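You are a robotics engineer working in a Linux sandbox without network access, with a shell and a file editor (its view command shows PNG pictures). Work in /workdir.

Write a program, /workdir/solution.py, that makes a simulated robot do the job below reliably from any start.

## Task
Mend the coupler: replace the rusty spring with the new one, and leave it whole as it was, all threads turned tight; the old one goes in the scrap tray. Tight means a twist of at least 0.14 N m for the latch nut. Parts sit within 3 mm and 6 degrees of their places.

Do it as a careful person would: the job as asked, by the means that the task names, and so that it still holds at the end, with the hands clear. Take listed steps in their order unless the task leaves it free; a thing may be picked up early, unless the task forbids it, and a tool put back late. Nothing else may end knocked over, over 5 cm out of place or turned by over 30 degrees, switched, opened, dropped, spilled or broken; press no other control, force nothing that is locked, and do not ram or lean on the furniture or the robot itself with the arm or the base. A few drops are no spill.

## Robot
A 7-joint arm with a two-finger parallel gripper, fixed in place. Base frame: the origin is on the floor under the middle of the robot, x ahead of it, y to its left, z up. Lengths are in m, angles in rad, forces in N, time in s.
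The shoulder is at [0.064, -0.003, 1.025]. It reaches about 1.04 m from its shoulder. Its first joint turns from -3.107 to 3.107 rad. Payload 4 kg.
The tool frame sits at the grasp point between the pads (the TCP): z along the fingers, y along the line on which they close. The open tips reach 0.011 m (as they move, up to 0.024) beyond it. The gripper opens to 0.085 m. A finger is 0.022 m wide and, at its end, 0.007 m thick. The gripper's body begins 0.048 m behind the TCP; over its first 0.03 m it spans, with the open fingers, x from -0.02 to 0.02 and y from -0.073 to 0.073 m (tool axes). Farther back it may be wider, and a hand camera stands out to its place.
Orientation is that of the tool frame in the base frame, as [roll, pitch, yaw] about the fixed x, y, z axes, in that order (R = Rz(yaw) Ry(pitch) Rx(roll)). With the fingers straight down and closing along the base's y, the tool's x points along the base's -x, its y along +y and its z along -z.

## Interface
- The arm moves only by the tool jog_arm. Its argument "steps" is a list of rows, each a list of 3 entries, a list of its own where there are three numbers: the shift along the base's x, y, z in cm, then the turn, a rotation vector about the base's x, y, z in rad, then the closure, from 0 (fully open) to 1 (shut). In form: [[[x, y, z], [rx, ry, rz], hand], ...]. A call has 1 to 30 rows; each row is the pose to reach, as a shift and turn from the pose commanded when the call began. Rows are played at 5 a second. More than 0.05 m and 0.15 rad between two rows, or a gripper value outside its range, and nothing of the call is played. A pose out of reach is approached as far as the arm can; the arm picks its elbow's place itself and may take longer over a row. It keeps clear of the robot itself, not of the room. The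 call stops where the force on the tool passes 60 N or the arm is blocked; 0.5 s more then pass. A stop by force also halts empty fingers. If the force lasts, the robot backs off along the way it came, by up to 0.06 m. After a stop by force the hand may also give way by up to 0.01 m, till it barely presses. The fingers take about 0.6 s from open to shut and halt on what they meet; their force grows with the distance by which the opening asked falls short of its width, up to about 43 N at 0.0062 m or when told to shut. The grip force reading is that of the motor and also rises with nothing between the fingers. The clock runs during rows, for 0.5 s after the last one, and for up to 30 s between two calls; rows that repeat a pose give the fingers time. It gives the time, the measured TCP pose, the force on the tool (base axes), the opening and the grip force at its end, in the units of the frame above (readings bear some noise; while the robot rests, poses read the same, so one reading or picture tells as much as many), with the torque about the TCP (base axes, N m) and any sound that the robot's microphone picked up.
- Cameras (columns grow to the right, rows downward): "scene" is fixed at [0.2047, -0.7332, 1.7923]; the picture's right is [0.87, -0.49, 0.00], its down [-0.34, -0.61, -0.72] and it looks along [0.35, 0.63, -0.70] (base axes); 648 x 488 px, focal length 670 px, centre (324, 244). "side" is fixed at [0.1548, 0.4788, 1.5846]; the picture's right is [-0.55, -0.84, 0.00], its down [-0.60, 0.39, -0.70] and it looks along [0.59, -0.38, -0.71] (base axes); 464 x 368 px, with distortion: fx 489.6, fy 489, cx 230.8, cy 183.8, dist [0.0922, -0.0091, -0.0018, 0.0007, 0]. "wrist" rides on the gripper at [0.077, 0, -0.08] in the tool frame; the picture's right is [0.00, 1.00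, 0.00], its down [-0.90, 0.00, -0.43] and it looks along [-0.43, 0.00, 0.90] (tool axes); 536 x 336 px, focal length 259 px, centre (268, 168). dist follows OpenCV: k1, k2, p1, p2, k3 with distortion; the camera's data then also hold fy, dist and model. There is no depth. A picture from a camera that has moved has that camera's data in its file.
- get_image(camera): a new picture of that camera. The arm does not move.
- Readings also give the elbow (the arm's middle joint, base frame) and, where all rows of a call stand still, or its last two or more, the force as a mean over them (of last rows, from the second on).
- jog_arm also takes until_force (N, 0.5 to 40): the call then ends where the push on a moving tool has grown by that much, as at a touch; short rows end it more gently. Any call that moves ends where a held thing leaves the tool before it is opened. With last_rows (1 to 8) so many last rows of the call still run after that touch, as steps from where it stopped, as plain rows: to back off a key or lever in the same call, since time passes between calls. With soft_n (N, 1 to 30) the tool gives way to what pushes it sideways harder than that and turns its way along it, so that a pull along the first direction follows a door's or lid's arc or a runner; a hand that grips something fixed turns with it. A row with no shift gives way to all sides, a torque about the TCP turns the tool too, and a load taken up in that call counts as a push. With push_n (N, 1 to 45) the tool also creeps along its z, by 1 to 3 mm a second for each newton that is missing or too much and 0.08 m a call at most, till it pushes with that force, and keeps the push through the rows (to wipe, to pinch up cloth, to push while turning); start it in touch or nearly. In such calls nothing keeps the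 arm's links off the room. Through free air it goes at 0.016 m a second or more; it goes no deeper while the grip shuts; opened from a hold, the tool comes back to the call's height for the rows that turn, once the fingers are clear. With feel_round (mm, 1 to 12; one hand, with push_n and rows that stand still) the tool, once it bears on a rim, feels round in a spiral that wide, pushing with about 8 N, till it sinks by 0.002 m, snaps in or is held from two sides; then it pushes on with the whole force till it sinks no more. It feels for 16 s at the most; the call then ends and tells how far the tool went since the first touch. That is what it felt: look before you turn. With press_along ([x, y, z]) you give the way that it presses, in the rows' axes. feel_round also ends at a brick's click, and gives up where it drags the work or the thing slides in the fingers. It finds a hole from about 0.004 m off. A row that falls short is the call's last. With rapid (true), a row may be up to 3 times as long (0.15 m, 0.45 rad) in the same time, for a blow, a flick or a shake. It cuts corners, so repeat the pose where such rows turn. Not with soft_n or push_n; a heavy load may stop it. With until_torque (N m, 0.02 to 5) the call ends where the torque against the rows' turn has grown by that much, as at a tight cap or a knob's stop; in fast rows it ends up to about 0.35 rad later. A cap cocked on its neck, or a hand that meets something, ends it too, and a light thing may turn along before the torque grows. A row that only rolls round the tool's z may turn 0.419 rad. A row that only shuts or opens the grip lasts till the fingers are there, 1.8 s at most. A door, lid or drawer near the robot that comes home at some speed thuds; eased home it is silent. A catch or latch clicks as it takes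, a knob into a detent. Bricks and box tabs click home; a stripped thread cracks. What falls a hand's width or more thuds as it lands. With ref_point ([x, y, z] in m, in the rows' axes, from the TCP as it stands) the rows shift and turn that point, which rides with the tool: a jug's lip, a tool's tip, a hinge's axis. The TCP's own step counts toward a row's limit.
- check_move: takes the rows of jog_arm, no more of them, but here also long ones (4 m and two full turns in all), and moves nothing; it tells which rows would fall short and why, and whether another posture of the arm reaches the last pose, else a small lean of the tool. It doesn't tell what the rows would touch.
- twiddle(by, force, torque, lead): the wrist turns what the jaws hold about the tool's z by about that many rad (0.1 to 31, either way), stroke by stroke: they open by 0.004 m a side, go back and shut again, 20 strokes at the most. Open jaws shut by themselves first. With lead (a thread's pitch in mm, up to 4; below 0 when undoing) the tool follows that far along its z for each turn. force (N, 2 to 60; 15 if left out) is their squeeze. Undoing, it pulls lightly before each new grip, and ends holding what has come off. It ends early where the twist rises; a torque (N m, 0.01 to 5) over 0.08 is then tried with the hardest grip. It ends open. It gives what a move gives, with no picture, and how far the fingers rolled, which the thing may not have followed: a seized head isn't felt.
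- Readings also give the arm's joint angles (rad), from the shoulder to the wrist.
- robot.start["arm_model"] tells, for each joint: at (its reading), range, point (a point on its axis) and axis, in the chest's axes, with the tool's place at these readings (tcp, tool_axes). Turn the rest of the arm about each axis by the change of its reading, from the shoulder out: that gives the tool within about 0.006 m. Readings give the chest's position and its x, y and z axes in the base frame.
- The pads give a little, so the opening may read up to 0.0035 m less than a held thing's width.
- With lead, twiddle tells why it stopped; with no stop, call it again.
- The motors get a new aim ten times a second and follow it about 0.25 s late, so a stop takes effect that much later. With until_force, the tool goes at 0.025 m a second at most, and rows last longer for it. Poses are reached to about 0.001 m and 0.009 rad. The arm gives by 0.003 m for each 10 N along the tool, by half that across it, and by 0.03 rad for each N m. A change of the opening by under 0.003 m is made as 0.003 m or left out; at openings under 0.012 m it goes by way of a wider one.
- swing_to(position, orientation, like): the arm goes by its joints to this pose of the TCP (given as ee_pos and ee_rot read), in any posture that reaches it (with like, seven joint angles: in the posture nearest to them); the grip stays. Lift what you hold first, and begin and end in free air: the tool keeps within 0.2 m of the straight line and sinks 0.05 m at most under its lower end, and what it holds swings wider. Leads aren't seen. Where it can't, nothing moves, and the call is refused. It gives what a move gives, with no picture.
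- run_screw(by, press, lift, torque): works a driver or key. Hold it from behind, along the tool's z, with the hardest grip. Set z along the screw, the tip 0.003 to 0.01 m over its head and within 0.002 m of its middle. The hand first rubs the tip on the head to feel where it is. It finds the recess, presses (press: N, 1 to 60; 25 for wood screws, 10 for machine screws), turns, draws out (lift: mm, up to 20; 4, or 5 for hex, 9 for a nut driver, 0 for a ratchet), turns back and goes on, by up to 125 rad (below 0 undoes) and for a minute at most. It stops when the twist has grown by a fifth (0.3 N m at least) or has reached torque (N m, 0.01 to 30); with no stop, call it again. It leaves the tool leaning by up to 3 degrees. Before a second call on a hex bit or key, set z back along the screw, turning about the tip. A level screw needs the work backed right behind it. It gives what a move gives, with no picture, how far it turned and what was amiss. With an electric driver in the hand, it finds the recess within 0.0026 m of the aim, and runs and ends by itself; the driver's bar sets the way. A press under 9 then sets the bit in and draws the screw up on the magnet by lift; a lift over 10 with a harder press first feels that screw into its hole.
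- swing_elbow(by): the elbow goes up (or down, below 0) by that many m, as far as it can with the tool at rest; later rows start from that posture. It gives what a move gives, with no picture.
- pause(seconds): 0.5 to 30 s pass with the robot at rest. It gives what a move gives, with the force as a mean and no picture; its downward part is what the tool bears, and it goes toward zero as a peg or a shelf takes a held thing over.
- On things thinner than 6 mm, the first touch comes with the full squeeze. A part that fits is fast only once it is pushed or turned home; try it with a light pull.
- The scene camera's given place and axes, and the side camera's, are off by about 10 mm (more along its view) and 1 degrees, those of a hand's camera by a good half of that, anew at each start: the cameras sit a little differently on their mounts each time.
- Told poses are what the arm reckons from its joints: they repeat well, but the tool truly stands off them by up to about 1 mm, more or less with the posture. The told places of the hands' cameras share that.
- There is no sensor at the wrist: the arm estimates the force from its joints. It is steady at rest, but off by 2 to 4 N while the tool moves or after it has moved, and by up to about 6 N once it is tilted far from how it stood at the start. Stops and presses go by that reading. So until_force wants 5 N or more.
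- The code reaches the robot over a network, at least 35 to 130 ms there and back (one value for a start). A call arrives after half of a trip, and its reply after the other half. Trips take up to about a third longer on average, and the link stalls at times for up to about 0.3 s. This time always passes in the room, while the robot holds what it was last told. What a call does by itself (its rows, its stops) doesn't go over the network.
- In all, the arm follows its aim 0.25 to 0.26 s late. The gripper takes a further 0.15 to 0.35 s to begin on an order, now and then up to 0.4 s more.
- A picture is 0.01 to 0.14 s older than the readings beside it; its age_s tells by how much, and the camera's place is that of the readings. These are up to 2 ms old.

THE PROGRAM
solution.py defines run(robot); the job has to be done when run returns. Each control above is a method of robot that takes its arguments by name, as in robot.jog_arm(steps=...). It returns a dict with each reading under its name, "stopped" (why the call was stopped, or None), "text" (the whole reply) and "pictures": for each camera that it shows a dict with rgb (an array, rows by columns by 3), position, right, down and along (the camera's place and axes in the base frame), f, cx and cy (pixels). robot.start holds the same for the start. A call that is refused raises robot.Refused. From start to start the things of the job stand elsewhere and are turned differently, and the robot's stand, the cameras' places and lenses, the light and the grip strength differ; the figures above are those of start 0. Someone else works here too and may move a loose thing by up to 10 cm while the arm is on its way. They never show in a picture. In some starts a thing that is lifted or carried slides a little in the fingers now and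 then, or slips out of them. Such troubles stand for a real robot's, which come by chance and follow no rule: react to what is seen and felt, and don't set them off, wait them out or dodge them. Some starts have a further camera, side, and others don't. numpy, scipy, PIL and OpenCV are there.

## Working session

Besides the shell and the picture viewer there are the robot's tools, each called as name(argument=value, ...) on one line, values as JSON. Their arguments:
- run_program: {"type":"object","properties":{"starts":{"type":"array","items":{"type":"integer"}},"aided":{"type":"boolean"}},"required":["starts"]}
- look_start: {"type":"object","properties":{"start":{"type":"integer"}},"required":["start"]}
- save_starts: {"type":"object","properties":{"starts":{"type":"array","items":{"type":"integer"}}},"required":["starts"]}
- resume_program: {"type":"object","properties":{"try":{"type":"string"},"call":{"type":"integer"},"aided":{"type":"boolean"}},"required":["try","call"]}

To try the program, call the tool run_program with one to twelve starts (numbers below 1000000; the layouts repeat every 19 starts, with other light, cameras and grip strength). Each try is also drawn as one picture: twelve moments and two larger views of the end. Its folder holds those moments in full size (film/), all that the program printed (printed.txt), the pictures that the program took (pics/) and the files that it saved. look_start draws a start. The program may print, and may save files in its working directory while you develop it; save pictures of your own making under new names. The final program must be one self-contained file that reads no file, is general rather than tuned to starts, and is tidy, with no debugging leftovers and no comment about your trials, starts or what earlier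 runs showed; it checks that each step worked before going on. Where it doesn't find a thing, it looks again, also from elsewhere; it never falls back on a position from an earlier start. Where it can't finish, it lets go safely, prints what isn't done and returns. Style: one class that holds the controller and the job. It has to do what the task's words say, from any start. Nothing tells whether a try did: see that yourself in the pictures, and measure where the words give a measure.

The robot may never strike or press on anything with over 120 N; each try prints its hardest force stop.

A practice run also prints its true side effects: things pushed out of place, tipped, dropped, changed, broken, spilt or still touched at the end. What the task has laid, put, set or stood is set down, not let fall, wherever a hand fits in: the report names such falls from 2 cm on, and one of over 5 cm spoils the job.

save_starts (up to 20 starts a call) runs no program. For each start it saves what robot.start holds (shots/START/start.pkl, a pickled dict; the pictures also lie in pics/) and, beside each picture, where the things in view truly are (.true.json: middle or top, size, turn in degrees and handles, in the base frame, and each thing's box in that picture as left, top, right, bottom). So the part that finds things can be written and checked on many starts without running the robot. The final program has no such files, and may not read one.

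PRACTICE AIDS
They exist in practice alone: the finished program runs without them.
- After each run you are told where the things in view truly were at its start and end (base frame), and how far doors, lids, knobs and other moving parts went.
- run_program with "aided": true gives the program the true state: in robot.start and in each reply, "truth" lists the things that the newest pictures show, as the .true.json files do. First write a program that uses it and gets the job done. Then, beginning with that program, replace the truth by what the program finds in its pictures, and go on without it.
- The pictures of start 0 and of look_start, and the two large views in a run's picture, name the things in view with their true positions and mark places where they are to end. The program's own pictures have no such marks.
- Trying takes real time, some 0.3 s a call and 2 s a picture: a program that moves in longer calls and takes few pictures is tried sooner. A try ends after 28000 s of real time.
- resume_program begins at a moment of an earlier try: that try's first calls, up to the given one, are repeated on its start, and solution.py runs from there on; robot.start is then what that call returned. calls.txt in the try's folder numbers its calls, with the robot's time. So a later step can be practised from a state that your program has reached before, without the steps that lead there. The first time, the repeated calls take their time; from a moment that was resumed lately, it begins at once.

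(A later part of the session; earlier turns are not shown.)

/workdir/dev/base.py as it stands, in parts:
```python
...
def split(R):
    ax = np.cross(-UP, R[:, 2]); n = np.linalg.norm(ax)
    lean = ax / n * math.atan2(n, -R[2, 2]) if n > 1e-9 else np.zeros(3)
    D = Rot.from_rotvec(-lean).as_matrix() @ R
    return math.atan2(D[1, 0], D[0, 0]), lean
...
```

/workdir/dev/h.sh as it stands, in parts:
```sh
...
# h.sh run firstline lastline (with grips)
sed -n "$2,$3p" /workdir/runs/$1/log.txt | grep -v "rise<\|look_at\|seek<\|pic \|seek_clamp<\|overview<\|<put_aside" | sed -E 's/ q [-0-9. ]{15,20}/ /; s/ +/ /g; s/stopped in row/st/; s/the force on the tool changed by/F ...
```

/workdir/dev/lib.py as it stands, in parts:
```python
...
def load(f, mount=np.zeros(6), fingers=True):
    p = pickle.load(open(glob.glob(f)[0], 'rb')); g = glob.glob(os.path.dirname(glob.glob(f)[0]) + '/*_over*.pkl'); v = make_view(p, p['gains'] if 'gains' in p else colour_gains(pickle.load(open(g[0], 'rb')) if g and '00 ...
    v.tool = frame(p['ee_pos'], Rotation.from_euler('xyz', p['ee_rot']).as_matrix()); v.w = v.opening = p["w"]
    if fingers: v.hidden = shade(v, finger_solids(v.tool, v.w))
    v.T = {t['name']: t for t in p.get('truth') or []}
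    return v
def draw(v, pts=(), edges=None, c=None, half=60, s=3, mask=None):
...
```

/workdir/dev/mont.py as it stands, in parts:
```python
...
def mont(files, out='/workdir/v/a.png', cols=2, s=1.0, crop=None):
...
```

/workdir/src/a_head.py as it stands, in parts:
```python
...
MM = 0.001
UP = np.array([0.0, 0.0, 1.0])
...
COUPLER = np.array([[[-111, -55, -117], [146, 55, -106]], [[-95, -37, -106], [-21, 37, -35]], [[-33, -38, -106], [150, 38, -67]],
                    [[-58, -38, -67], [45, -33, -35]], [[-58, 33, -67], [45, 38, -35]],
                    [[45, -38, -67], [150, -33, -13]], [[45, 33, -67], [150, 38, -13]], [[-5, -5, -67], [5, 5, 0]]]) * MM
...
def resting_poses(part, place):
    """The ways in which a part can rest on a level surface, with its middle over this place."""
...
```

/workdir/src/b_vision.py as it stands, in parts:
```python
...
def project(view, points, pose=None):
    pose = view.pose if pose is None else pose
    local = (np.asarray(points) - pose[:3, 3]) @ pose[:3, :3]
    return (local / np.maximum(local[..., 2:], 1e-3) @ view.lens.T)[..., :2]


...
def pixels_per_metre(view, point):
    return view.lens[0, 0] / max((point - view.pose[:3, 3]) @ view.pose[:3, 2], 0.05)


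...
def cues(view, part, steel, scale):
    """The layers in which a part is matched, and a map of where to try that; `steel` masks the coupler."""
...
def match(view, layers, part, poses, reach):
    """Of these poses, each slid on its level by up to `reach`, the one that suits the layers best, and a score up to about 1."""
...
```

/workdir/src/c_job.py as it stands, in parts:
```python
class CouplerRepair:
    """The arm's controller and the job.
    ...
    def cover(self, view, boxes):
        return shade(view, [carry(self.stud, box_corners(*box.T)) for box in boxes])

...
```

```bash
cd /workdir && grep -n "INJECT\|^!!\|FAILED" runs/034_start26/log.txt | cut -c1-100 | head -8; sed -n 55,330p runs/034_start26/log.txt | grep -v "look_at\|rise\|pic \|seek<\|overview<\|grip<\|seek_clamp<\|<put_aside" | sed -E 's/ q [-0-9. ]{15,20}/ /; s/ +/ /g; s/ F \[[^]]*\]//; s/stopped in row/st/; s/the force on the tool changed by/F/; s/array//' | sed -E 's/(sight [a-z ]+[0-9.]+ \[[^]]*\] up-?[0-9]).*true/\1 true/' | awk '/sight/{if(s++>0) next} !/sight/{s=0} {print}' | cut -c1-130 | head -60
```

```text
56:!! INJECT clamp [-51.2  91.3  40.4]
60:!! the clamp slipped out of the fingers
132:!! the fingers met something on the way to the washer
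193:!! the fingers met something on the way to the washer
421:FAILED the washer was not found
422:!! the washer was not found
438:!! INJECT clamp [29.2 53.4 40.5]
441:!! the clamp slipped out of the fingers
 279.2 lift_off<take_from_stud [ 497. -494.9 897.6] az 43 lean 0 w 38.1/26.8N IN [-10. -1. 18.6] 0
!! INJECT clamp [-51.2 91.3 40.4]
 moved latch washer [0.496, -0.495, 0.887] -> [0.39, -0.498, 0.741] 25.0 0
!! the clamp slipped out of the fingers
 clamp err [ 0.4 -1.1 0.2] tilt 0/0 yaw -13/-13
 settle clamp [ -47.7 81. -117. ] yaw -56.1
 sight washer 0.64 [ -81.5 68.5 -115.5] up1 true (([ -80.1, 70.6, -116.2]), 0)
 settle washer [ -80.6 69.7 -117. ] yaw 47.1
 sight washer 0.75 [ -81.1 69.8 -115.5] up1 true (([ -80.1, 70.6, -116.2]), 0)
 settle washer [ -81.1 69.8 -117. ] yaw 47.1
 plan az 90 tilt 0.00 side 0 room 3.3
 338.6 take<gather [ 384.5 -504.1 897.1] az -132 lean 0 w 45.1/0.0N 
 342.6 take<gather [ 389.7 -499.4 781. ] az 133 lean 0 w 45.1/0.1N 
 close washer [ 0.6 -1.8 0.7]
 plan az -90 tilt 0.00 side 7 room 9.1
 348.2 pick<take [ 386.3 -496. 898. ] az -86 lean 0 w 35.2/0.0N 
 350.8 pick<take [ 385.7 -494.4 781.1] az -47 lean 0 w 35.2/0.0N 
 352.2 pick<take [ 385.5 -494.6 775.7] az -47 lean 0 w 35.2/0.4N st 4: F
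 353.6 pick<take [ 385.8 -494.6 775.6] az -47 lean 0 w 35.2/0.1N st 4: F
!! the fingers met something on the way to the washer
 sight washer 0.75 [ -80.7 69.7 -115.5] up1 true (([ -80.1, 70.6, -116.2]), 0)
 settle washer [ -80.7 69.7 -117. ] yaw 47.1
 sight washer 0.73 [ -81.4 69.6 -115.5] up1 true (([ -80.1, 70.6, -116.2]), 0)
 settle washer [ -81.4 69.6 -117. ] yaw 47.1
 plan False
 379.7 drag<take [ 384.9 -504. 897. ] az -132 lean 0 w 0.0/19.2N 
 383.8 drag<take [ 389.5 -499.9 775.7] az 133 lean 0 w 0.0/19.2N 
 385.9 feel_down<drag [ 389.7 -499.7 768. ] az 133 lean 0 w 0.0/16.8N st 8: F
 moved ball clamp [0.397, -0.465, 0.746] -> [0.398, -0.461, 0.746] -19.0 0
 moved latch washer [0.39, -0.498, 0.741] -> [0.379, -0.49, 0.742] 23.0 0
 387.3 drag<take [ 377.7 -488.8 767.9] az 133 lean 1 w 0.0/16.8N 
 sight washer 0.79 [ -82.5 84. -115.5] up1 true (([ -82.8, 85.3, -116.2]), 0)
 settle washer [ -82.5 84. -117. ] yaw 47.1
 plan az -75 tilt 0.00 side 0 room 9.4
 402.8 take<gather [ 379.3 -489.7 780.8] az -32 lean 0 w 44.8/0.0N 
 close washer False
 sight washer 0.76 [ -83.3 84.2 -115.5] up1 true (([ -82.8, 85.3, -116.2]), 0)
 settle washer [ -83.3 84.2 -117. ] yaw 47.1
 plan az -75 tilt 0.00 side 0 room 9.7
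 410.7 take<gather [ 378.2 -490.2 780.7] az -32 lean 0 w 44.8/0.0N 
 close washer False
 sight washer 0.78 [ -82.8 84.5 -115.5] up1 true (([ -82.8, 85.3, -116.2]), 0)
 settle washer [ -82.8 84.5 -117. ] yaw 47.1
 plan az -75 tilt 0.00 side 0 room 9.7
 418.6 take<gather [ 377.9 -489.2 781.2] az -32 lean 0 w 44.8/0.0N 
 close washer False
 sight washer 0.80 [ -82.6 83.9 -115.5] up1 true (([ -82.8, 85.3, -116.2]), 0)
 settle washer [ -82.6 83.9 -117. ] yaw 47.1
 plan az 75 tilt 0.00 side 0 room 9.4
 426.5 take<gather [ 379.3 -489.6 781.1] az 118 lean 0 w 44.8/0.0N 
 close washer [ 0.4 -1.1 0.7]
 plan az 75 tilt 0.00 side 0 room 9.7
 428.5 pick<take [ 378.6 -489.8 781.3] az 118 lean 0 w 34.8/0.0N 
 430.0 pick<take [ 378.2 -490.2 775.6] az 118 lean 0 w 34.8/0.1N st 4: F
 431.3 pick<take [ 378.3 -490.3 775.6] az 118 lean 0 w 34.8/0.1N st 4: F
!! the fingers met something on the way to the washer
 sight washer 0.28 [-154.9 -77.7 -111.5] up1 true (([ -82.8, 85.3, -116.2]), 0)
 clamp err [ 0.6 -1.3 0.2] tilt 0/0 yaw -22/-21
 settle clamp [ -44.1 83.8 -117. ] yaw -64.4
 plan az 116 tilt 0.00 side -9 room 10.5
```

```bash
cd /workdir && grep -n "held up\|moved coupler leaflet\|moved ball coupler" runs/034_start32/log.txt | cut -c1-140; n=$(grep -n "^!! the arm was held" runs/034_start32/log.txt | head -1 | cut -d: -f1); sed -n "$((n-12)),$((n+3))p" runs/034_start32/log.txt | sed -E 's/ +/ /g; s/stopped in row/st/; s/array//' | cut -c1-170
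```

```text
366:      moved ball coupler [0.637, 0.255, 0.798] -> [0.633, 0.253, 0.798] 89.0 0
370:!! the arm was held up (out of reach)
655:      moved coupler leaflet [0.389, 0.275, 0.873] -> [0.382, 0.274, 0.873] 91.0 0
727:Trying again, since the arm was held up (out of reach).
 clamp err [ 0.2 -0.6 -1. ] tilt 0/180 yaw 130/131
 settle clamp [ 1.9 -216.6 -117. ] yaw 39.1
 plan False
 594.7 grip<drag [855.6 221.1 896.5] az 91 lean 23 F [-0.1, 1.1, 0.1] w 60.5/0.0N q -0.4 0.4 1.2 1.2 
 598.7 drag<take [865.2 208.8 786.1] az 1 lean 26 F [-1.2, -0.9, 0.4] w 60.5/0.1N q -0.1 0.3 0.8 -0.4 
 601.2 feel_down<drag [864. 208.2 773.2] az 1 lean 26 F [-0.1, 0.2, 0.9] w 60.5/0.2N q -0.1 0.3 0.8 -0.4 st 8: the force on the tool changed by
 moved ball clamp [0.861, 0.235, 0.746] -> [0.766, 0.219, 0.746] 126.0 180
 606.2 drag<take [763.5 205.6 761.9] az 1 lean 26 F [20.7, 1.1, 10.6] w 63.7/1.4N q -0.0 0.3 0.5 -0.6 
 moved ball coupler [0.637, 0.255, 0.798] -> [0.633, 0.253, 0.798] 89.0 0
 moved ball clamp [0.766, 0.219, 0.746] -> [0.759, 0.218, 0.746] 127.0 180
 moved rusty spring [0.637, 0.235, 0.807] -> [0.631, 0.234, 0.807] 89.0 0
 608.4 rise<drag [750.1 205.6 880.1] az 1 lean 26 F [-0.7, 0.3, -2.2] w 60.5/0.1N q -0.1 0.3 0.7 -0.5 
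!! the arm was held up (out of reach)
 609.7 grip<let_go [750.1 205.5 880. ] az 1 lean 26 F [-0.7, 0.5, -2.4] w 73.3/0.1N q -0.1 0.3 0.7 -0.5 
 610.5 rise<let_go [750.3 206.1 895.9] az 1 lean 26 F [-1.5, 0.1, -0.4] w 73.3/0.1N q -0.1 0.3 0.7 -0.5 
 614.3 look_at_stud<trace [638.7 234.6 896.6] az 92 lean 0 F [0.5, -0.4, 1.7] w 73.3/0.1N q -0.5 0.4 1.3 1.0 
```

```bash
cd /workdir && cat > dev/t43.py <<'E'
exec(open('/workdir/dev/lib.py').read()); exec(open('/workdir/src/c_job.py').read())
ims=[]
for r in sorted(glob.glob('runs/03[34]*')):
    L=open(r+'/log.txt').read().split('\n'); out=[]
    for i,l in enumerate(L):
        if 'close washer' in l:
            v=load(r+'/'+L[i-1].split()[1]+'.pkl'); t=v.T.get('latch washer')
            if not t: continue
            j=CouplerRepair.__new__(CouplerRepair); j.stud=v.raw['stud']; c=np.array(t['centre'])
            layers,_=cues(v,'washer',j.cover(v,COUPLER),pixels_per_metre(v,c)); p,s=match(v,layers,'washer',resting_poses('washer',c-UP*.0015),8*MM)
            out.append('%.2f'%s+('!' if 'False' in l else ''))
            if 'False' in l and len(ims)<2: ims.append(draw(v,pts=[project(v,c)],half=None,s=1.1))
    print(r[5:],*out)
mont(ims,cols=2)
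E
python3 dev/t43.py
```

```text
033_start19 0.71 0.88 0.87 0.87 0.88 0.88
033_start27 0.79 0.76 0.72 0.75 0.70 0.70
033_start29
033_start32 0.78 0.87 0.87 0.87 0.89 0.89 0.86 0.87 0.88 0.87
034_start26 0.60 0.19! 0.26! 0.27! 0.66
034_start27 0.81 0.69 0.22! 0.71 0.89 0.62 0.65 0.87
034_start30 0.69 0.24! 0.24! 0.25! 0.71 0.70 0.64
034_start32 0.73 0.62 0.76 0.71 0.82 0.82
```

View /workdir/v/a.png

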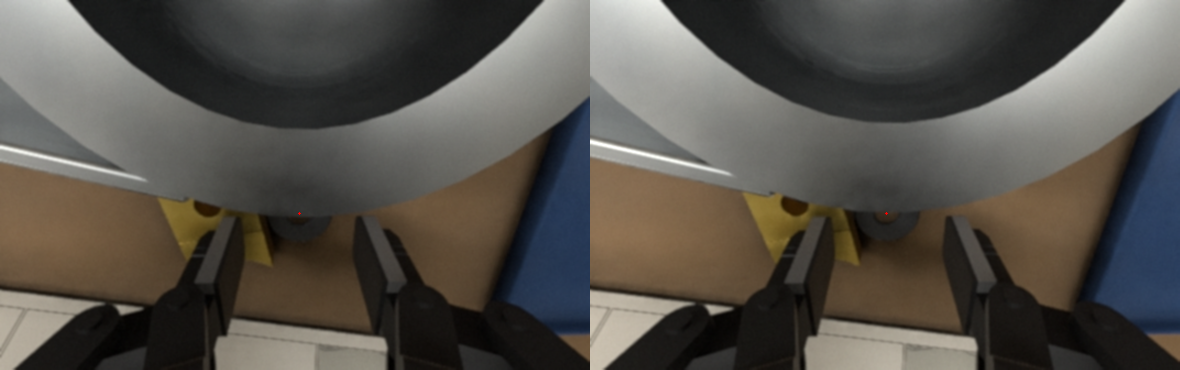

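```bash
cd /workdir && ls && wc -l src/* solution.py && cat src/a_head.py
```

```text
dev
pics
runs
shots
solution.py
src
src0
src1
src2
src3
src4
src5
start0
v
   355 src/a_head.py
   491 src/b_vision.py
   948 src/c_job.py
  1794 solution.py
  3588 total
"""Mend the ball coupler: swap its rusty latch spring for the new one.

On the coupler's stud sit, from the bottom up: spring, clamp, washer, nut. The stud's frame has its
origin on top of the stud and its x toward the coupler's tail. A part's frame has its origin in the
middle of its hole, on its underside.
"""
import contextlib
import functools
import itertools
import math
from types import SimpleNamespace

import cv2
import numpy as np
from scipy.ndimage import distance_transform_edt, map_coordinates
from scipy.optimize import least_squares
from scipy.spatial.transform import Rotation

MM = 0.001
UP = np.array([0.0, 0.0, 1.0])

# The arm: its shoulder, the hand's length from the wrist to the TCP, and how far the wrist may go.
SHOULDER = np.array([0.06, 0.0, 1.025])
HAND_LENGTH = 0.3095
WRIST_REACH = 0.72
FULL_OPENING = 85 * MM
FINGER_WIDTH = 22 * MM
# How far the hand may tilt about its closing line near the bench, with its camera down and up.
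LEAST_TILT, MOST_TILT = -0.62, 1.0
# How far a part may slide in the fingers without being lost.
SLIDE = 10 * MM
# Fingers that shut farther than this hold no part.
LEAST_WIDTH = 11 * MM

# The bench's height is a first guess that a touch on the stud corrects.
BENCH_Z = 0.740
BENCH_COLOUR = np.array([137.5, 110.0, 82.0])
STUD_TOP = 117 * MM
TRAY_FLOOR, TRAY_RIM = 4 * MM, 22 * MM
# A nut that is not yet screwed on rests this far below the stud's top.
THREAD_START = -9 * MM
PITCH_MM = 1.5
TIGHT_TORQUE = 0.3

# Each part's size, where its underside sits below the stud's top, how far above its underside the fingertips grip it,
# how wide they open for that, and the score at which a picture is taken to show it.
PARTS = {
    "old spring": SimpleNamespace(width=17.6 * MM, height=34 * MM, seat=-67 * MM, grip=18 * MM, opening=30 * MM, score=0.35),
    "new spring": SimpleNamespace(width=17.6 * MM, height=34 * MM, seat=-67 * MM, grip=18 * MM, opening=32 * MM, score=0.62),
    "clamp": SimpleNamespace(width=38 * MM, height=12 * MM, seat=-33 * MM, grip=1 * MM, opening=50 * MM, score=0.45),
    "washer": SimpleNamespace(width=30 * MM, height=3 * MM, seat=-21 * MM, grip=0.8 * MM, opening=35 * MM, score=0.6),
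    "nut": SimpleNamespace(width=19 * MM, height=14 * MM, seat=-18 * MM, grip=1 * MM, opening=32 * MM, score=0.5),
}

# The middle and the half sides of the box round the clamp.
CLAMP_MIDDLE, CLAMP_HALF = np.array([-9.5, 0, 6]) * MM, np.array([27.5, 19, 6]) * MM

# The coupler as boxes (lower and upper corner, mm, in the stud's frame): base plate, cup, channel floor, walls, stud.
COUPLER = np.array([[[-111, -55, -117], [146, 55, -106]], [[-95, -37, -106], [-21, 37, -35]], [[-33, -38, -106], [150, 38, -67]],
                    [[-58, -38, -67], [45, -33, -35]], [[-58, 33, -67], [45, 38, -35]],
                    [[45, -38, -67], [150, -33, -13]], [[45, 33, -67], [150, 38, -13]], [[-5, -5, -67], [5, 5, 0]]]) * MM
# The middle of the bowl's rim, in the cup.
BOWL = np.array([-58, 0, -35]) * MM
# Where a part can come to rest on the coupler (mm): from x, to x, half width, level. These are the cup, the channel and the base plate.
LEDGES = np.array([[-80, -36, 22, -56.5], [-30, 150, 33, -67], [-111, 146, 55, -106]]) * MM
# While the clamp is on, a part can also lodge between it and the top of a wall.
BESIDE_CLAMP = np.array([-36, 22, 38, -34]) * MM


# ---------------------------------------------------------------- geometry
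def wrap(angle, period=2 * math.pi):
    return (angle + period / 2) % period - period / 2


def heading(angle):
    return np.array([math.cos(angle), math.sin(angle), 0.0])


def bearing(point):
    """The direction of a point as seen from the shoulder."""
    return math.atan2(point[1] - SHOULDER[1], point[0] - SHOULDER[0])


def apart(one, other):
    """Level distance between points."""
    return np.linalg.norm((np.asarray(one) - other)[..., :2], axis=-1)


def at(point, z):
    return np.array([point[0], point[1], z])


def turn(vector):
    return Rotation.from_rotvec(vector).as_matrix()


def turn_between(start, end):
    return Rotation.from_matrix(end[:3, :3] @ start[:3, :3].T).as_rotvec()


def swing(start, end):
    """The shortest rotation vector from one unit vector to another."""
    axis = np.cross(start, end)
    size = np.linalg.norm(axis)
    return axis / size * math.atan2(size, start @ end) if size > 1e-9 else np.zeros(3)


def frame(position, axes=None):
    pose = np.eye(4)
    pose[:3, 3] = position
    if axes is not None:
        pose[:3, :3] = axes
    return pose


def upright(position, yaw=0.0):
    return frame(position, turn(UP * yaw))


def shifted(pose, shift):
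    return frame(shift) @ pose


def raised(pose, z):
    return frame(at(pose[:3, 3], z), pose[:3, :3])


def nudge(pose, step):
    """The pose after a shift and a turn (six numbers) in its own axes."""
    return pose @ frame(step[:3], turn(step[3:]))


def carry(pose, points):
    return np.asarray(points) @ pose[:3, :3].T + pose[:3, 3]


def yaw_of(pose):
    return math.atan2(pose[1, 0], pose[0, 0])


def box_corners(xs, ys, zs):
    return np.array([[x, y, z] for x in xs for y in ys for z in zs])


def circle(radius, z, count=24):
    angles = np.arange(count) * 2 * math.pi / count
    return np.stack([radius * np.cos(angles), radius * np.sin(angles), np.full(count, z)], 1)


def cylinder(radius, low, high):
    return np.vstack([circle(radius, low), circle(radius, high)])


def outside(points, low, high):
    """How far points lie outside a box. One that is square in plan stands for the cylinder in it."""
    beyond = np.maximum(low - points, points - high)
    length, width, _ = high - low
    if abs(length - width) < 0.5 * MM:
        beyond = np.stack([apart(points, (low + high) / 2) - width / 2, beyond[..., 2]], -1)
    return np.linalg.norm(np.maximum(beyond, 0), axis=-1) + np.minimum(beyond.max(-1), 0)


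# ---------------------------------------------------------------- the hand
def tool_pose(position, azimuth, lean=(0.0, 0.0, 0.0)):
    """Fingers down with the camera toward `azimuth`, then leant by a rotation vector."""
    c, s = math.cos(azimuth), math.sin(azimuth)
    return frame(position, turn(lean) @ np.array([[c, s, 0.0], [s, -c, 0.0], [0.0, 0.0, -1.0]]))


def tilted(tool, tilt):
    """The tool pose turned about its closing line, so that the camera goes up."""
    return nudge(tool, [0, 0, 0, 0, tilt, 0])


def drawn_back(tool, z):
    """The tool pose moved, as steeply as can be square to its closing line, till the TCP is at this height."""
    way = UP - tool[:3, 1] * tool[2, 1]
    return shifted(tool, way * (z - tool[2, 3]) / way[2])


def tilt_of(tool):
    return math.asin(tool[2, 0])


def azimuth_and_lean(tool):
    lean = swing(-UP, tool[:3, 2])
    return yaw_of(turn(-lean) @ tool[:3, :3]), lean


def outward_lean(position, angle):
    return np.cross(-UP, heading(bearing(position))) * angle


def wrist_of(tool):
    return tool[:3, 3] - HAND_LENGTH * tool[:3, 2]


def reachable(tool, shifts=0.0):
    return np.linalg.norm(wrist_of(tool) + shifts - SHOULDER, axis=-1) <= WRIST_REACH


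def within_reach(tool):
    """The same tool pose, leant outward about the TCP as far as the arm needs."""
    for angle in np.arange(0, 1.0, 0.01):
        leant = frame(tool[:3, 3], turn(outward_lean(tool[:3, 3], angle)) @ tool[:3, :3])
        if reachable(leant):
            break
    return leant


def tip_reach(opening):
    """How far the fingertips stand beyond the TCP."""
    return MM * float(np.interp(opening / MM, [0, 15, 25, 35, 45, 60, 85], [24.5, 24.6, 24.3, 23.4, 22.2, 19.2, 11.3]))


def finger_solids(tool, opening):
    """Boxes that enclose the fingers as the hand camera sees them."""
    half, tip = opening / 2, tip_reach(opening)
    boxes = []
    for side in (-1, 1):
        boxes.append(box_corners((-13 * MM, 13 * MM), (side * (half - MM), side * (half + 9 * MM)), (tip - 40 * MM, tip + 2 * MM)))
        boxes.append(box_corners((-15 * MM, 15 * MM), (side * half, side * (half + 18 * MM)), (tip - 50 * MM, tip - 9 * MM)))
        boxes.append(box_corners((-21 * MM, 21 * MM), (side * (half - 4 * MM), side * (half + 45 * MM)), (-70 * MM, tip - 39 * MM)))
    return [carry(tool, box) for box in boxes]


@functools.cache
def hand_points(opening):
    """Points on the fingers, the gripper's body, the camera and the wrist, in the tool frame."""
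    half, tip = opening / 2 / MM, tip_reach(opening) / MM
    sections = np.array([(-78, 30, 64 + 0.22 * half), (-63, 20, 58 + 0.37 * half), (-48, 20, 50 + 0.54 * half), (-33, 19, 41 + 0.7 * half),
                         (tip - 42, 15, half + 22), (tip - 26, 13, half + 16), (tip - 12, 12, half + 14), (tip, 11, half + 7)])
    points = [box_corners((60, 88), np.linspace(-45, 45, 5), (-72,)), box_corners((100, -68), (-45, 0, 45), (-97,))]
    points += [circle(50, z, 12) for z in (-105, -150, -200, -250, -310, -350)]
    for z in np.linspace(-78, tip, 18):
        x, y = (np.interp(z, sections[:, 0], sections[:, k]) for k in (1, 2))
        ys = np.linspace(half, y, 4 if z > -20 else 7)
        points.append(box_corners(np.linspace(-x, x, 5), [*ys, *-ys], (z,)))
    return np.vstack(points) * MM


# ---------------------------------------------------------------- the parts
def solid(part):
    """The corners of a part's convex hull."""
    size = PARTS[part]
    if part == "clamp":
        return CLAMP_MIDDLE + CLAMP_HALF * box_corners(*[(-1, 1)] * 3)
    if part == "nut":
        return np.vstack([circle(10.97 * MM, 0, 6), circle(10.97 * MM, 10.8 * MM, 6), circle(8 * MM, size.height)])
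    return cylinder(size.width / 2, 0, size.height)


def middle(part, pose):
    return carry(pose, UP * PARTS[part].height / 2)


def lowest(part, pose):
    return carry(pose, solid(part))[:, 2].min()


def highest(part, pose):
    return carry(pose, solid(part))[:, 2].max()


def resting_poses(part, place):
    """The ways in which a part can rest on a level surface, with its middle over this place."""
    ways = [(0.0, 0.0)]
    if "spring" in part:
        ways += [(math.pi / 2, yaw) for yaw in np.arange(18) * math.pi / 18]
    if part == "nut":
        ways = [(pitch, yaw) for pitch in (0.0, math.pi) for yaw in np.arange(4) * math.pi / 12]
        ways += [(math.pi / 2, yaw) for yaw in np.arange(24) * math.pi / 12] + [(0.75 * math.pi, yaw) for yaw in np.arange(12) * math.pi / 6]
    poses = [frame(np.zeros(3), Rotation.from_euler("zyz", [math.pi / 2, pitch, yaw]).as_matrix()) for pitch, yaw in ways]
    return [shifted(pose, place - at(middle(part, pose), lowest(part, pose))) for pose in poses]


def opening_for(part, pose, tool):
    """The opening at which the fingers just pass a resting part."""
    if part == "washer":
        return PARTS[part].opening
    across = carry(np.linalg.inv(tool) @ pose, solid(part))[:, 1]
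    return min(round(2 * np.abs(across).max() + 11 * MM, 3), FULL_OPENING)


def standing(pose):
    return abs(pose[2, 2]) > 0.9


def right_way_up(part, pose):
    return pose[2, 2] > 0.9 or (standing(pose) and part != "nut")


def grip_pose(part, pose, azimuth, tilt=0.0, side=0.0):
    """The tool pose that grips a resting part, which then sits `side` along the tool's x."""
    rise = middle(part, pose)[2] - lowest(part, pose) - (PARTS[part].grip if standing(pose) else 1 * MM)
    depth = (rise - (FINGER_WIDTH / 2 + side * np.sign(tilt)) * abs(math.sin(tilt))) / math.cos(tilt)
    return tilted(tool_pose(middle(part, pose), azimuth), tilt) @ frame([-side, 0, depth - tip_reach(PARTS[part].width)])


def plain_grips(part, pose, azimuths, sides):
    """Grips from above, straight or tilted. The thin washer has to lie where the fingertips come nearly down to its underside."""
    tilts = (0.0, 0.035, -0.035, 0.1, -0.1, 0.2, -0.2, 0.3, -0.3, 0.45, -0.45, 0.6, 0.8)
    for azimuth, tilt, side in itertools.product(azimuths, tilts, sides):
        if part != "washer" or abs(tilt) * (FINGER_WIDTH / 2 + side * np.sign(tilt)) < 0.5 * MM:
            yield grip_pose(part, pose, azimuth, tilt, side)


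def box_grips(pose):
    """Grips more or less square to any two faces of the clamp, however it lies."""
    box = pose @ frame(CLAMP_MIDDLE)
    for across in [*box[:3, :3].T, *-box[:3, :3].T]:
        level = tool_pose(box[:3, 3], math.atan2(across[0], -across[1]))
        square = frame(box[:3, 3], turn(swing(level[:3, 1], across)) @ level[:3, :3])
        for roll, tilt, twist in itertools.product((0.0, 0.3, -0.3), (0.0, 0.3, -0.3, 0.6), (0.0, 0.35, -0.35, 0.7, -0.7)):
            middled = nudge(square, [0, 0, 0, roll, tilt, twist])
            if abs(middled[2, 1]) > 0.6 or (roll and twist):
                continue
            opening = opening_for("clamp", pose, middled)
            tips = box_corners((-FINGER_WIDTH / 2, FINGER_WIDTH / 2), (-opening / 2, opening / 2), (0,))
            for side, depth in itertools.product((0, 8, -8, 16, -16), (5, 1, -5, -12)):
                ends = middled @ frame([side * MM, 0, depth * MM])
                pinched = carry(np.linalg.inv(box) @ ends, -3 * MM * UP)
                if np.all(np.abs(pinched) < CLAMP_HALF) and carry(ends, tips)[:, 2].min() > lowest("clamp", pose) + 0.5 * MM:
                    yield ends @ frame(-UP * tip_reach(opening - 11 * MM))


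def placing_pose(part, hold, place, azimuth, tilt):
    """The tool pose at which a held part, or else a fingertip, meets the surface at `place`."""
    tool = tilted(tool_pose(np.zeros(3), azimuth), tilt)
    tips = carry(tool, box_corners((-FINGER_WIDTH / 2, FINGER_WIDTH / 2), (0,), (tip_reach(PARTS[part].width),)))
    return shifted(tool, place - at(middle(part, tool @ hold), min(lowest(part, tool @ hold), tips[:, 2].min())))


def righting_tilt(part, hold, tilt):
    """The tilt that lays the clamp lowest, or gives another part, gripped at `tilt`, a quarter turn toward upright if it can."""
    if part == "clamp":
        return min(np.arange(-12, 21) / 20, key=lambda angle: carry(placing_pose(part, hold, 0 * UP, 0.0, angle) @ hold, CLAMP_MIDDLE)[2] + 2 * MM * abs(angle))
    turned = float(np.clip(tilt - math.copysign(math.pi / 2, tilt), LEAST_TILT, MOST_TILT))
    before, after = ((tilted(tool_pose(np.zeros(3), 0.0), angle) @ hold)[2, 2] for angle in (tilt, turned))
    gain = after - before if part == "nut" else abs(after) - abs(before)
    return turned if abs(turned - tilt) > 1.39 and gain > 0.5 else tilt


def turning_grips(part, pose, azimuths):
    """The grips, with the camera toward one of these azimuths, from which a fallen part can be turned toward upright."""
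    grips = [grip_pose(part, pose, azimuth, tilt, -math.copysign(3 * MM, tilt)) for azimuth in azimuths for tilt in (-0.57, -0.42, 0.8, 0.95)]
    return [tool for tool in grips if righting_tilt(part, np.linalg.inv(tool) @ pose, tilt_of(tool)) != tilt_of(tool)]


def next_grips(part, pose, azimuth):
    """The grips of which one will be needed for a part that is put down in this pose, with the camera toward `azimuth`."""
    if part == "clamp":
        return [grip_pose(part, pose, yaw_of(pose))]
    return [] if right_way_up(part, pose) else turning_grips(part, pose, (azimuth, azimuth + math.pi))
```

```bash
cd /workdir && sed -n 1,420p src/c_job.py
```

```text
class CouplerRepair:
    """The arm's controller and the job.

    InterruptedError means that a step went amiss in a way that a fresh attempt at it can mend, as when
    a part leaves the fingers. LookupError means that a thing cannot be found or got at. Each step
    starts from what is known of the parts: `places` has the poses of those at rest, and `doubtful`
    where to look first for those that have to be looked for. A washer in neither rides on the clamp.
    """

    def __init__(self, robot):
        self.robot = robot
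        self.troubles = (InterruptedError, LookupError, robot.Refused)
        self.note(robot.start)
        self.aim = self.tool
        self.opening = FULL_OPENING
        first = robot.start["pictures"].get("wrist") or self.picture("wrist")
        self.camera_in_tool = np.linalg.inv(self.tool) @ make_view(first, np.ones(3)).pose
        self.gains = None
        self.mount = np.zeros(6)
        self.bench_z = BENCH_Z
        self.stud = None
        self.first_sight = None
        self.coupler_checked = False
        self.chart = None
        self.tray = None
        self.places = {}
        self.doubtful = {}
        self.misses = []
        self.blocked = []
        self.sought_under_clamp = set()
        self.held = None
        self.hold = None
        self.tilt = 0.0

    # ------------------------------------------------------------ the job
    def run(self):
        steps = [("find the coupler", self.find_coupler),
                 ("take the nut off", self.remove_nut),
                 ("take the clamp and washer off", self.remove_clamp),
                 ("put the rusty spring in the scrap tray", self.scrap_old_spring),
                 ("fit the new spring, the clamp and the washer", self.assemble),
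                 ("fit and tighten the nut", self.fasten_nut)]
        for done, (_, step) in enumerate(steps):
            try:
                self.persist(step)
            except self.troubles as trouble:
                self.let_go()
                print(f"Stopped because {trouble}. Not done: " + "; ".join(name for name, _ in steps[done:]) + ".")
                return
        print("The coupler is mended and the rusty spring is in the scrap tray.")

    def persist(self, step, retries=8):
        for _ in range(retries):
            try:
                return step()
            except InterruptedError as trouble:
                print(f"Trying again, since {trouble}.")
                self.coupler_checked = False
                self.let_go()
        return step()

    def find_coupler(self):
        self.grip(FULL_OPENING)
        self.unwind()
        for guess in self.coupler_guesses():
            wide = self.overview(guess, 0.05)
            found = filter(None, (find_stack(wide, at(place, self.seat_z("clamp")), 0.05) for place in coupler_candidates(wide, self.bench_z)[:2]))
            stack = next(found, None)
            if stack:
                break
        else:
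            raise LookupError("the coupler was not found")
        near = self.overview(stack.pose[:3, 3], 0.16)
        self.measure_stud(stack.pose)
        for view in (wide, near):
            view.pose = nudge(view.told, self.mount)
            view.hidden = shade(view, finger_solids(view.tool, view.opening))
        self.chart_bench([wide, near])
        self.tray = find_tray(wide, self.bench_z) or find_tray(near, self.bench_z)
        self.places = {part: self.seated(part) for part in ("old spring", "clamp", "washer", "nut")}
        sightings = sorted(self.sight(wide, "new spring") + self.sight(near, "new spring"), key=lambda item: -item[0])
        if sightings and sightings[0][0] > 0.8:
            self.places["new spring"] = sightings[0][1]
        else:
            self.doubtful["new spring"] = self.stud[:3, 3]

    def coupler_guesses(self):
        """Where the fixed cameras see the coupler, then places all round the arm."""
        for camera in self.robot.start["pictures"]:
            if camera != "wrist":
                picture = self.picture(camera)
                yield from coupler_candidates(make_view(picture, colour_gains(picture)), self.bench_z)[:1]
        for angle in (0.0, 0.7, 1.4, -0.7, -1.4):
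            yield SHOULDER + 0.62 * heading(angle)

    def measure_stud(self, stack):
        """Calibrate the hand camera on the latch from two heights, then feel the top of the stud."""
        views, edges = [], []
        for height in (93 * MM, 28 * MM):
            self.move(within_reach(tool_pose(at(stack[:3, 3], self.bench_z + STUD_TOP + height), yaw_of(stack))), settle=True)
            views.append(self.look())
            found = find_stack(views[-1], at(stack[:3, 3], self.seat_z("clamp")), 0.05)
            if not found:
                raise InterruptedError("the latch was not seen from close by")
            edges.append(found.edges)
            self.mount, stack, misfit = calibrate(views, edges, raised(found.pose, self.seat_z("clamp")), 3 * MM)
        if misfit > 1.0:
            raise InterruptedError("the views of the latch disagree")
        top = stack[:3, 3] - UP * PARTS["clamp"].seat + UP * tip_reach(0)
        self.move(tool_pose(top + UP * 12 * MM, yaw_of(stack)))
        self.grip(0)
        self.move(tool_pose(top + UP * 5 * MM, yaw_of(stack)))
        if not self.feel_down(16 * MM):
            raise InterruptedError("the stud was not felt where it was seen")
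        self.bench_z = self.tool[2, 3] - tip_reach(0) - STUD_TOP
        self.move(tool_pose(top + UP * 12 * MM, yaw_of(stack)))
        self.mount, stack, _ = calibrate(views, edges, raised(stack, self.seat_z("clamp")), 0.2 * MM)
        self.stud = upright(at(stack[:3, 3], self.bench_z + STUD_TOP), yaw_of(stack))

    def remove_nut(self):
        """Undo the nut and put it aside. It is rested on its thread and gripped deeper for the way, unless the thread then catches it."""
        for regrip in (True, False):
            self.trace()
            if not self.on_stud("nut"):
                return
            if "come off" not in self.turn_nut(math.pi / 6, 1.3 * MM, "come off", by=-31, lead=-PITCH_MM):
                raise LookupError("the nut did not come off")
            underside = self.tool[2, 3] - tip_reach(self.opening) - 1.5 * MM
            if regrip:
                underside = self.stud[2, 3] + THREAD_START
                self.feel_down(10 * MM)
                self.grip(PARTS["nut"].opening)
                self.move(raised(self.aim, self.seat_z("nut") + 2 * MM + tip_reach(PARTS["nut"].width)))
            self.take_hold("nut", upright(at(self.tool[:3, 3], underside), azimuth_and_lean(self.tool)[0]))
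            if self.lift_off():
                return self.put_aside()
        raise InterruptedError("the nut caught on the stud")

    def remove_clamp(self):
        self.trace()
        if self.on_stud("clamp"):
            self.take_from_stud("clamp")
            self.put_aside()

    def scrap_old_spring(self):
        part = "old spring"
        with contextlib.suppress(LookupError):
            self.gather()
        try:
            self.take(part)
        except LookupError:
            if not self.in_tray(part):
                raise
            return
        self.set_down(self.scrap_place())
        self.locate(part)
        if not self.in_tray(part):
            raise InterruptedError("the rusty spring is not in the scrap tray")

    def assemble(self, parts=("new spring", "clamp", "washer")):
        """Put on the stud those of these parts that do not yet sit right."""
        for part in parts:
            self.gather()
            if not self.fitted(part):
                self.remove_nut()
                self.fetch(part)
                self.put_on_stud()
                self.trace()
                if not self.fitted(part):
                    raise InterruptedError(f"the {part} does not sit right")

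    def fasten_nut(self):
        self.assemble(("new spring", "clamp", "washer", "nut"))
        tight = "torque" in self.turn_nut(0.0, 3.5 * MM, "torque", by=31, lead=PITCH_MM, torque=TIGHT_TORQUE)
        self.doubt("clamp", "washer", "nut")
        self.trace()
        if not (tight and all(self.fitted(part) for part in ("clamp", "washer", "nut")) and self.places["nut"][2, 3] < self.seat_z("nut") + 4 * MM):
            self.remove_nut()
            raise InterruptedError("the latch did not come tight as it should")
        self.move(within_reach(tool_pose(self.stud[:3, 3] + UP * 0.13, yaw_of(self.stud))))

    def turn_nut(self, twist, lift, until, **turning):
        """Turn the nut, stroke by stroke, till the reason for a stop holds the words `until`; returns the last reason."""
        self.grip(PARTS["nut"].opening)
        self.travel(shifted(grip_pose("nut", self.places["nut"], yaw_of(self.stud) + twist), UP * lift))
        z = self.places["nut"][2, 3]
        over_nut = self.aim[2, 3] - z
        self.doubt("nut")
        for _ in range(7):
            stop = self.note(self.robot.twiddle(force=25, **turning))
            self.aim, self.opening = self.tool, self.reading["gripper_width"]
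            if until in stop:
                break
            if self.opening < PARTS["nut"].width + 3 * MM:
                raise InterruptedError("the nut was not between the fingers")
            # The hand is kept level with the nut, lest the fingertips drag the washer and the clamp round.
            z = np.clip(z - self.reading["fingers rolled"] * PITCH_MM * MM / (2 * math.pi), self.seat_z("nut"), self.stud[2, 3] + THREAD_START)
            self.move(raised(self.aim, z + over_nut))
        return stop

    # ------------------------------------------------------------ where the parts are
    def seat_z(self, part):
        return self.bench_z + STUD_TOP + PARTS[part].seat

    def seated(self, part):
        return shifted(self.stud, UP * PARTS[part].seat)

    def on_stud(self, part):
        return part in self.places and apart(self.places[part][:3, 3], self.stud[:3, 3]) < 5 * MM

    def fitted(self, part):
        return self.on_stud(part) and (part != "clamp" or abs(wrap(yaw_of(self.places[part]) - yaw_of(self.stud))) < math.radians(4.5))

    def on_coupler(self, part, pose):
        x, y, _ = carry(np.linalg.inv(self.stud) @ pose, solid(part)).T
        start, end, half, _ = LEDGES[-1]
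        return np.any((start < x) & (x < end) & (abs(y) < half))

    def astray(self, part):
        """Whether a part has fallen on the coupler or the clamp, or is the clamp and does not lie flat."""
        pose = self.places.get(part)
        if pose is None or self.on_stud(part):
            return False
        return self.on_coupler(part, pose) or lowest(part, pose) > self.bench_z + 10 * MM or (part == "clamp" and pose[2, 2] < 0.999)

    def in_tray(self, part):
        if not self.tray or part not in self.places:
            return False
        return np.all(np.abs(carry(np.linalg.inv(self.tray.pose), middle(part, self.places[part]))[:2]) < self.tray.half)

    def doubt(self, *parts):
        for part in parts:
            if part in self.places:
                self.doubtful[part] = middle(part, self.places.pop(part))

    def doubt_rider(self, place):
        """Have the washer looked for, at this place first, if it was riding on the clamp."""
        if "washer" not in self.places:
            self.doubtful.setdefault("washer", place)

    def trace(self):
        """Look for the parts whose place is in doubt: on the stud if they were near it, and then all round."""
        near = [part for part in PARTS if part in self.doubtful and apart(self.doubtful[part], self.stud[:3, 3]) < 40 * MM]
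        if near or not self.coupler_checked:
            view = self.look_at_stud()
        for part in near:
            pose = find_on_stud(view, part, self.seated(part))
            if pose is not None and not (part == "new spring" and self.on_stud("old spring")):
                self.settle(part, pose)
        for part in PARTS:
            if part in self.doubtful:
                with contextlib.suppress(LookupError):
                    self.locate(part)

    def settle(self, part, pose):
        self.doubtful.pop(part, None)
        self.places[part] = pose

    def gather(self):
        """Bring the parts that are astray out to bare bench top. The clamp is moved where it may hide one or be in its way."""
        for _ in range(8):
            self.trace()
            strays = sorted((part for part in PARTS if part in self.doubtful or self.astray(part)), key=lambda part: part != "clamp")
            if not strays:
                return
            try:
                self.take(strays[0])
            except LookupError:
                if strays[0] in {"clamp", *self.sought_under_clamp} or self.on_stud("nut"):
                    raise
                self.sought_under_clamp.add(strays[0])
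                self.take("clamp")
                if strays[0] in self.doubtful:
                    self.doubtful[strays[0]] = self.tool[:3, 3]
            part = self.held
            self.put_aside()
            self.doubt(part)
        raise LookupError("the fallen parts could not be gathered")

    # ------------------------------------------------------------ handling parts
    def take(self, part):
        if self.on_stud(part):
            return self.take_from_stud(part)
        for _ in range(8):
            pose = self.locate(part)
            if part not in ("clamp", "washer") and apart(middle(part, pose), carry(self.stud, BOWL)) < 20 * MM:
                if self.scoop(part, pose):
                    return
                continue
            goal = self.plan_grip(part, pose)
            if goal is not None:
                self.grip(min(opening_for(part, pose, goal) + 10 * MM, FULL_OPENING))
                self.travel(self.over(part, pose, goal), direct=True)
                sighted, pose = pose, self.look_closely(part, pose)
                if pose is None:
                    self.misses.append(middle(part, sighted))
                    continue
                goal = self.plan_grip(part, pose)
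            if goal is not None:
                return self.pick(part, pose, goal)
            self.drag(part, pose, *self.plan_drag(part, pose))
        raise LookupError(f"the {part} could not be got at")

    def fetch(self, part):
        """Take a part so that it can go on the stud, first turning it over or bringing it nearer where need be."""
        for _ in range(8):
            self.take(part)
            if right_way_up(part, self.tool @ self.hold) and self.stud_pose() is not None:
                return
            self.put_aside()
        raise LookupError(f"the {part} could not be stood upright")

    def take_from_stud(self, part):
        pose = self.places[part]
        self.grip(PARTS[part].opening)
        self.pick(part, pose, grip_pose(part, pose, yaw_of(pose)))
        if part == "clamp" and self.on_stud("washer"):
            del self.places["washer"]
        if not self.lift_off():
            raise InterruptedError(f"the {part} caught on the stud")

    def lift_off(self):
        """Draw the held part up off the stud, or leave it there if it catches; tells whether it came off."""
        part, start = self.held, self.aim
        if self.move(shifted(start, UP * (self.stud[2, 3] - lowest(part, start @ self.hold))), step=4 * MM, until_force=9):
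            self.feel_down(self.tool[2, 3] - start[2, 3] + 2 * MM, 12)
            self.release()
            self.doubt(part)
            return False
        self.move(raised(self.aim, self.travel_z()), step=8 * MM)
        return True

    def over(self, part, pose, goal):
        """The pose from which the hand sets out for a grip: its fingertips are above the part, and above the stud if that is near."""
        crowded = self.on_stud(part) or (part == "clamp" and self.on_coupler(part, pose))
        return within_reach(drawn_back(goal, max(highest(part, pose), self.stud[2, 3] * crowded) + 38 * MM))

    def pick(self, part, pose, goal):
        """Come down round a part with the fingers open, and shut them."""
        self.opening = opening_for(part, pose, goal)
        self.travel(self.over(part, pose, goal), direct=not self.on_stud(part))
        if self.move(goal, step=5 * MM, until_force=6):
            self.move(goal, step=3 * MM, until_force=8)
        early = self.tool[2, 3] - goal[2, 3]
        if early > max(4 * MM, (highest(part, pose) - lowest(part, pose)) / 3):
            self.blocked.append((middle(part, pose), goal[:3, 1]))
            self.miss(part, pose, f"the fingers met something on the way to the {part}")
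        if part == "washer":
            return self.pinch_washer(pose)
        if early > 1.5 * MM:
            self.move(drawn_back(goal, self.tool[2, 3] + 0.5 * MM), settle=True)
        self.take_hold(part, pose)

    def scoop(self, part, pose):
        """Take a part out of the bowl; tells whether it did. One that lies too near the wall for the fingers is drawn to the middle."""
        bowl, top = carry(self.stud, BOWL), at(middle(part, pose), highest(part, pose))
        place = at(top if top[2] > bowl[2] + 8 * MM else bowl, bowl[2] + 40 * MM)
        tools = [tool_pose(place, yaw_of(self.stud) + k * math.pi / 12) for k in sorted(range(-5, 7), key=abs)]
        tool = min(tools, key=lambda one: opening_for(part, pose, one))
        if opening_for(part, pose, tool) > 35 * MM or apart(top, place) > 8 * MM:
            shift = at(bowl - top, 0)
            tool = min(tools, key=lambda one: abs(one[:3, 0] @ shift))
            self.drag(part, pose, 0.0, frame(top + 0.3 * shift + UP * tip_reach(0), tool[:3, :3]), shift)
            return False
        self.grip(25 * MM)
        self.travel(tool)
        for opening in (25 * MM, 21.5 * MM):
            self.grip(opening)
            self.feel_down(40 * MM, 6, 3 * MM)
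            self.move(shifted(self.aim, UP * MM))
        self.take_hold(part, pose)
        return True

    def take_hold(self, part, pose):
        """Shut the fingers on a part that rests at this pose."""
        opening = self.opening
        self.grip(0)
        if not LEAST_WIDTH < self.reading["gripper_width"] < opening_for(part, pose, self.tool) - 6 * MM:
            self.grip(opening)
            self.miss(part, pose, f"the fingers missed the {part}")
        self.keep(part, np.linalg.inv(self.tool) @ pose)

    def pinch_washer(self, pose):
        """Take the washer lightly, with the fingertips just clear of what it lies on. A hard grip would squeeze its thin rim out."""
        size = PARTS["washer"]
        self.feel_down(8 * MM, 6)
        self.move(shifted(self.aim, UP * 0.6 * MM), settle=True)
        opening = size.width - 0.9 * MM
        for _ in range(8):
            self.grip(size.opening)
            self.grip(opening)
            force = self.reading["finger_force"]
            if 1.2 < force < 10:
                break
            opening += 0.3 * MM if force > 1.2 else -0.3 * MM
        else:
            self.grip(size.opening)
            self.miss("washer", pose, "the fingers missed the washer")
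        hold = np.linalg.inv(self.tool) @ pose
        self.move(shifted(self.aim, UP * 30 * MM), step=8 * MM)
        seen = fit_flat(self.look(), "washer", self.tool @ hold)
        if seen is None and self.reading["finger_force"] < 0.7:
            self.grip(size.opening)
            self.doubt("washer")
            raise InterruptedError("the washer did not come up with the fingers")
        self.keep("washer", hold if seen is None else np.linalg.inv(self.tool) @ seen)

    def keep(self, part, hold):
        """Note that a part is held, at this pose in the tool frame but midway between the fingers."""
        self.places.pop(part, None)
        self.doubtful.pop(part, None)
        self.sought_under_clamp.discard(part)
        self.held, self.hold = part, shifted(hold, [0, -middle(part, hold)[1], 0])
        self.tilt = tilt_of(self.tool)

    def miss(self, part, pose, reason):
        self.misses.append(middle(part, pose))
        self.doubt(part)
```

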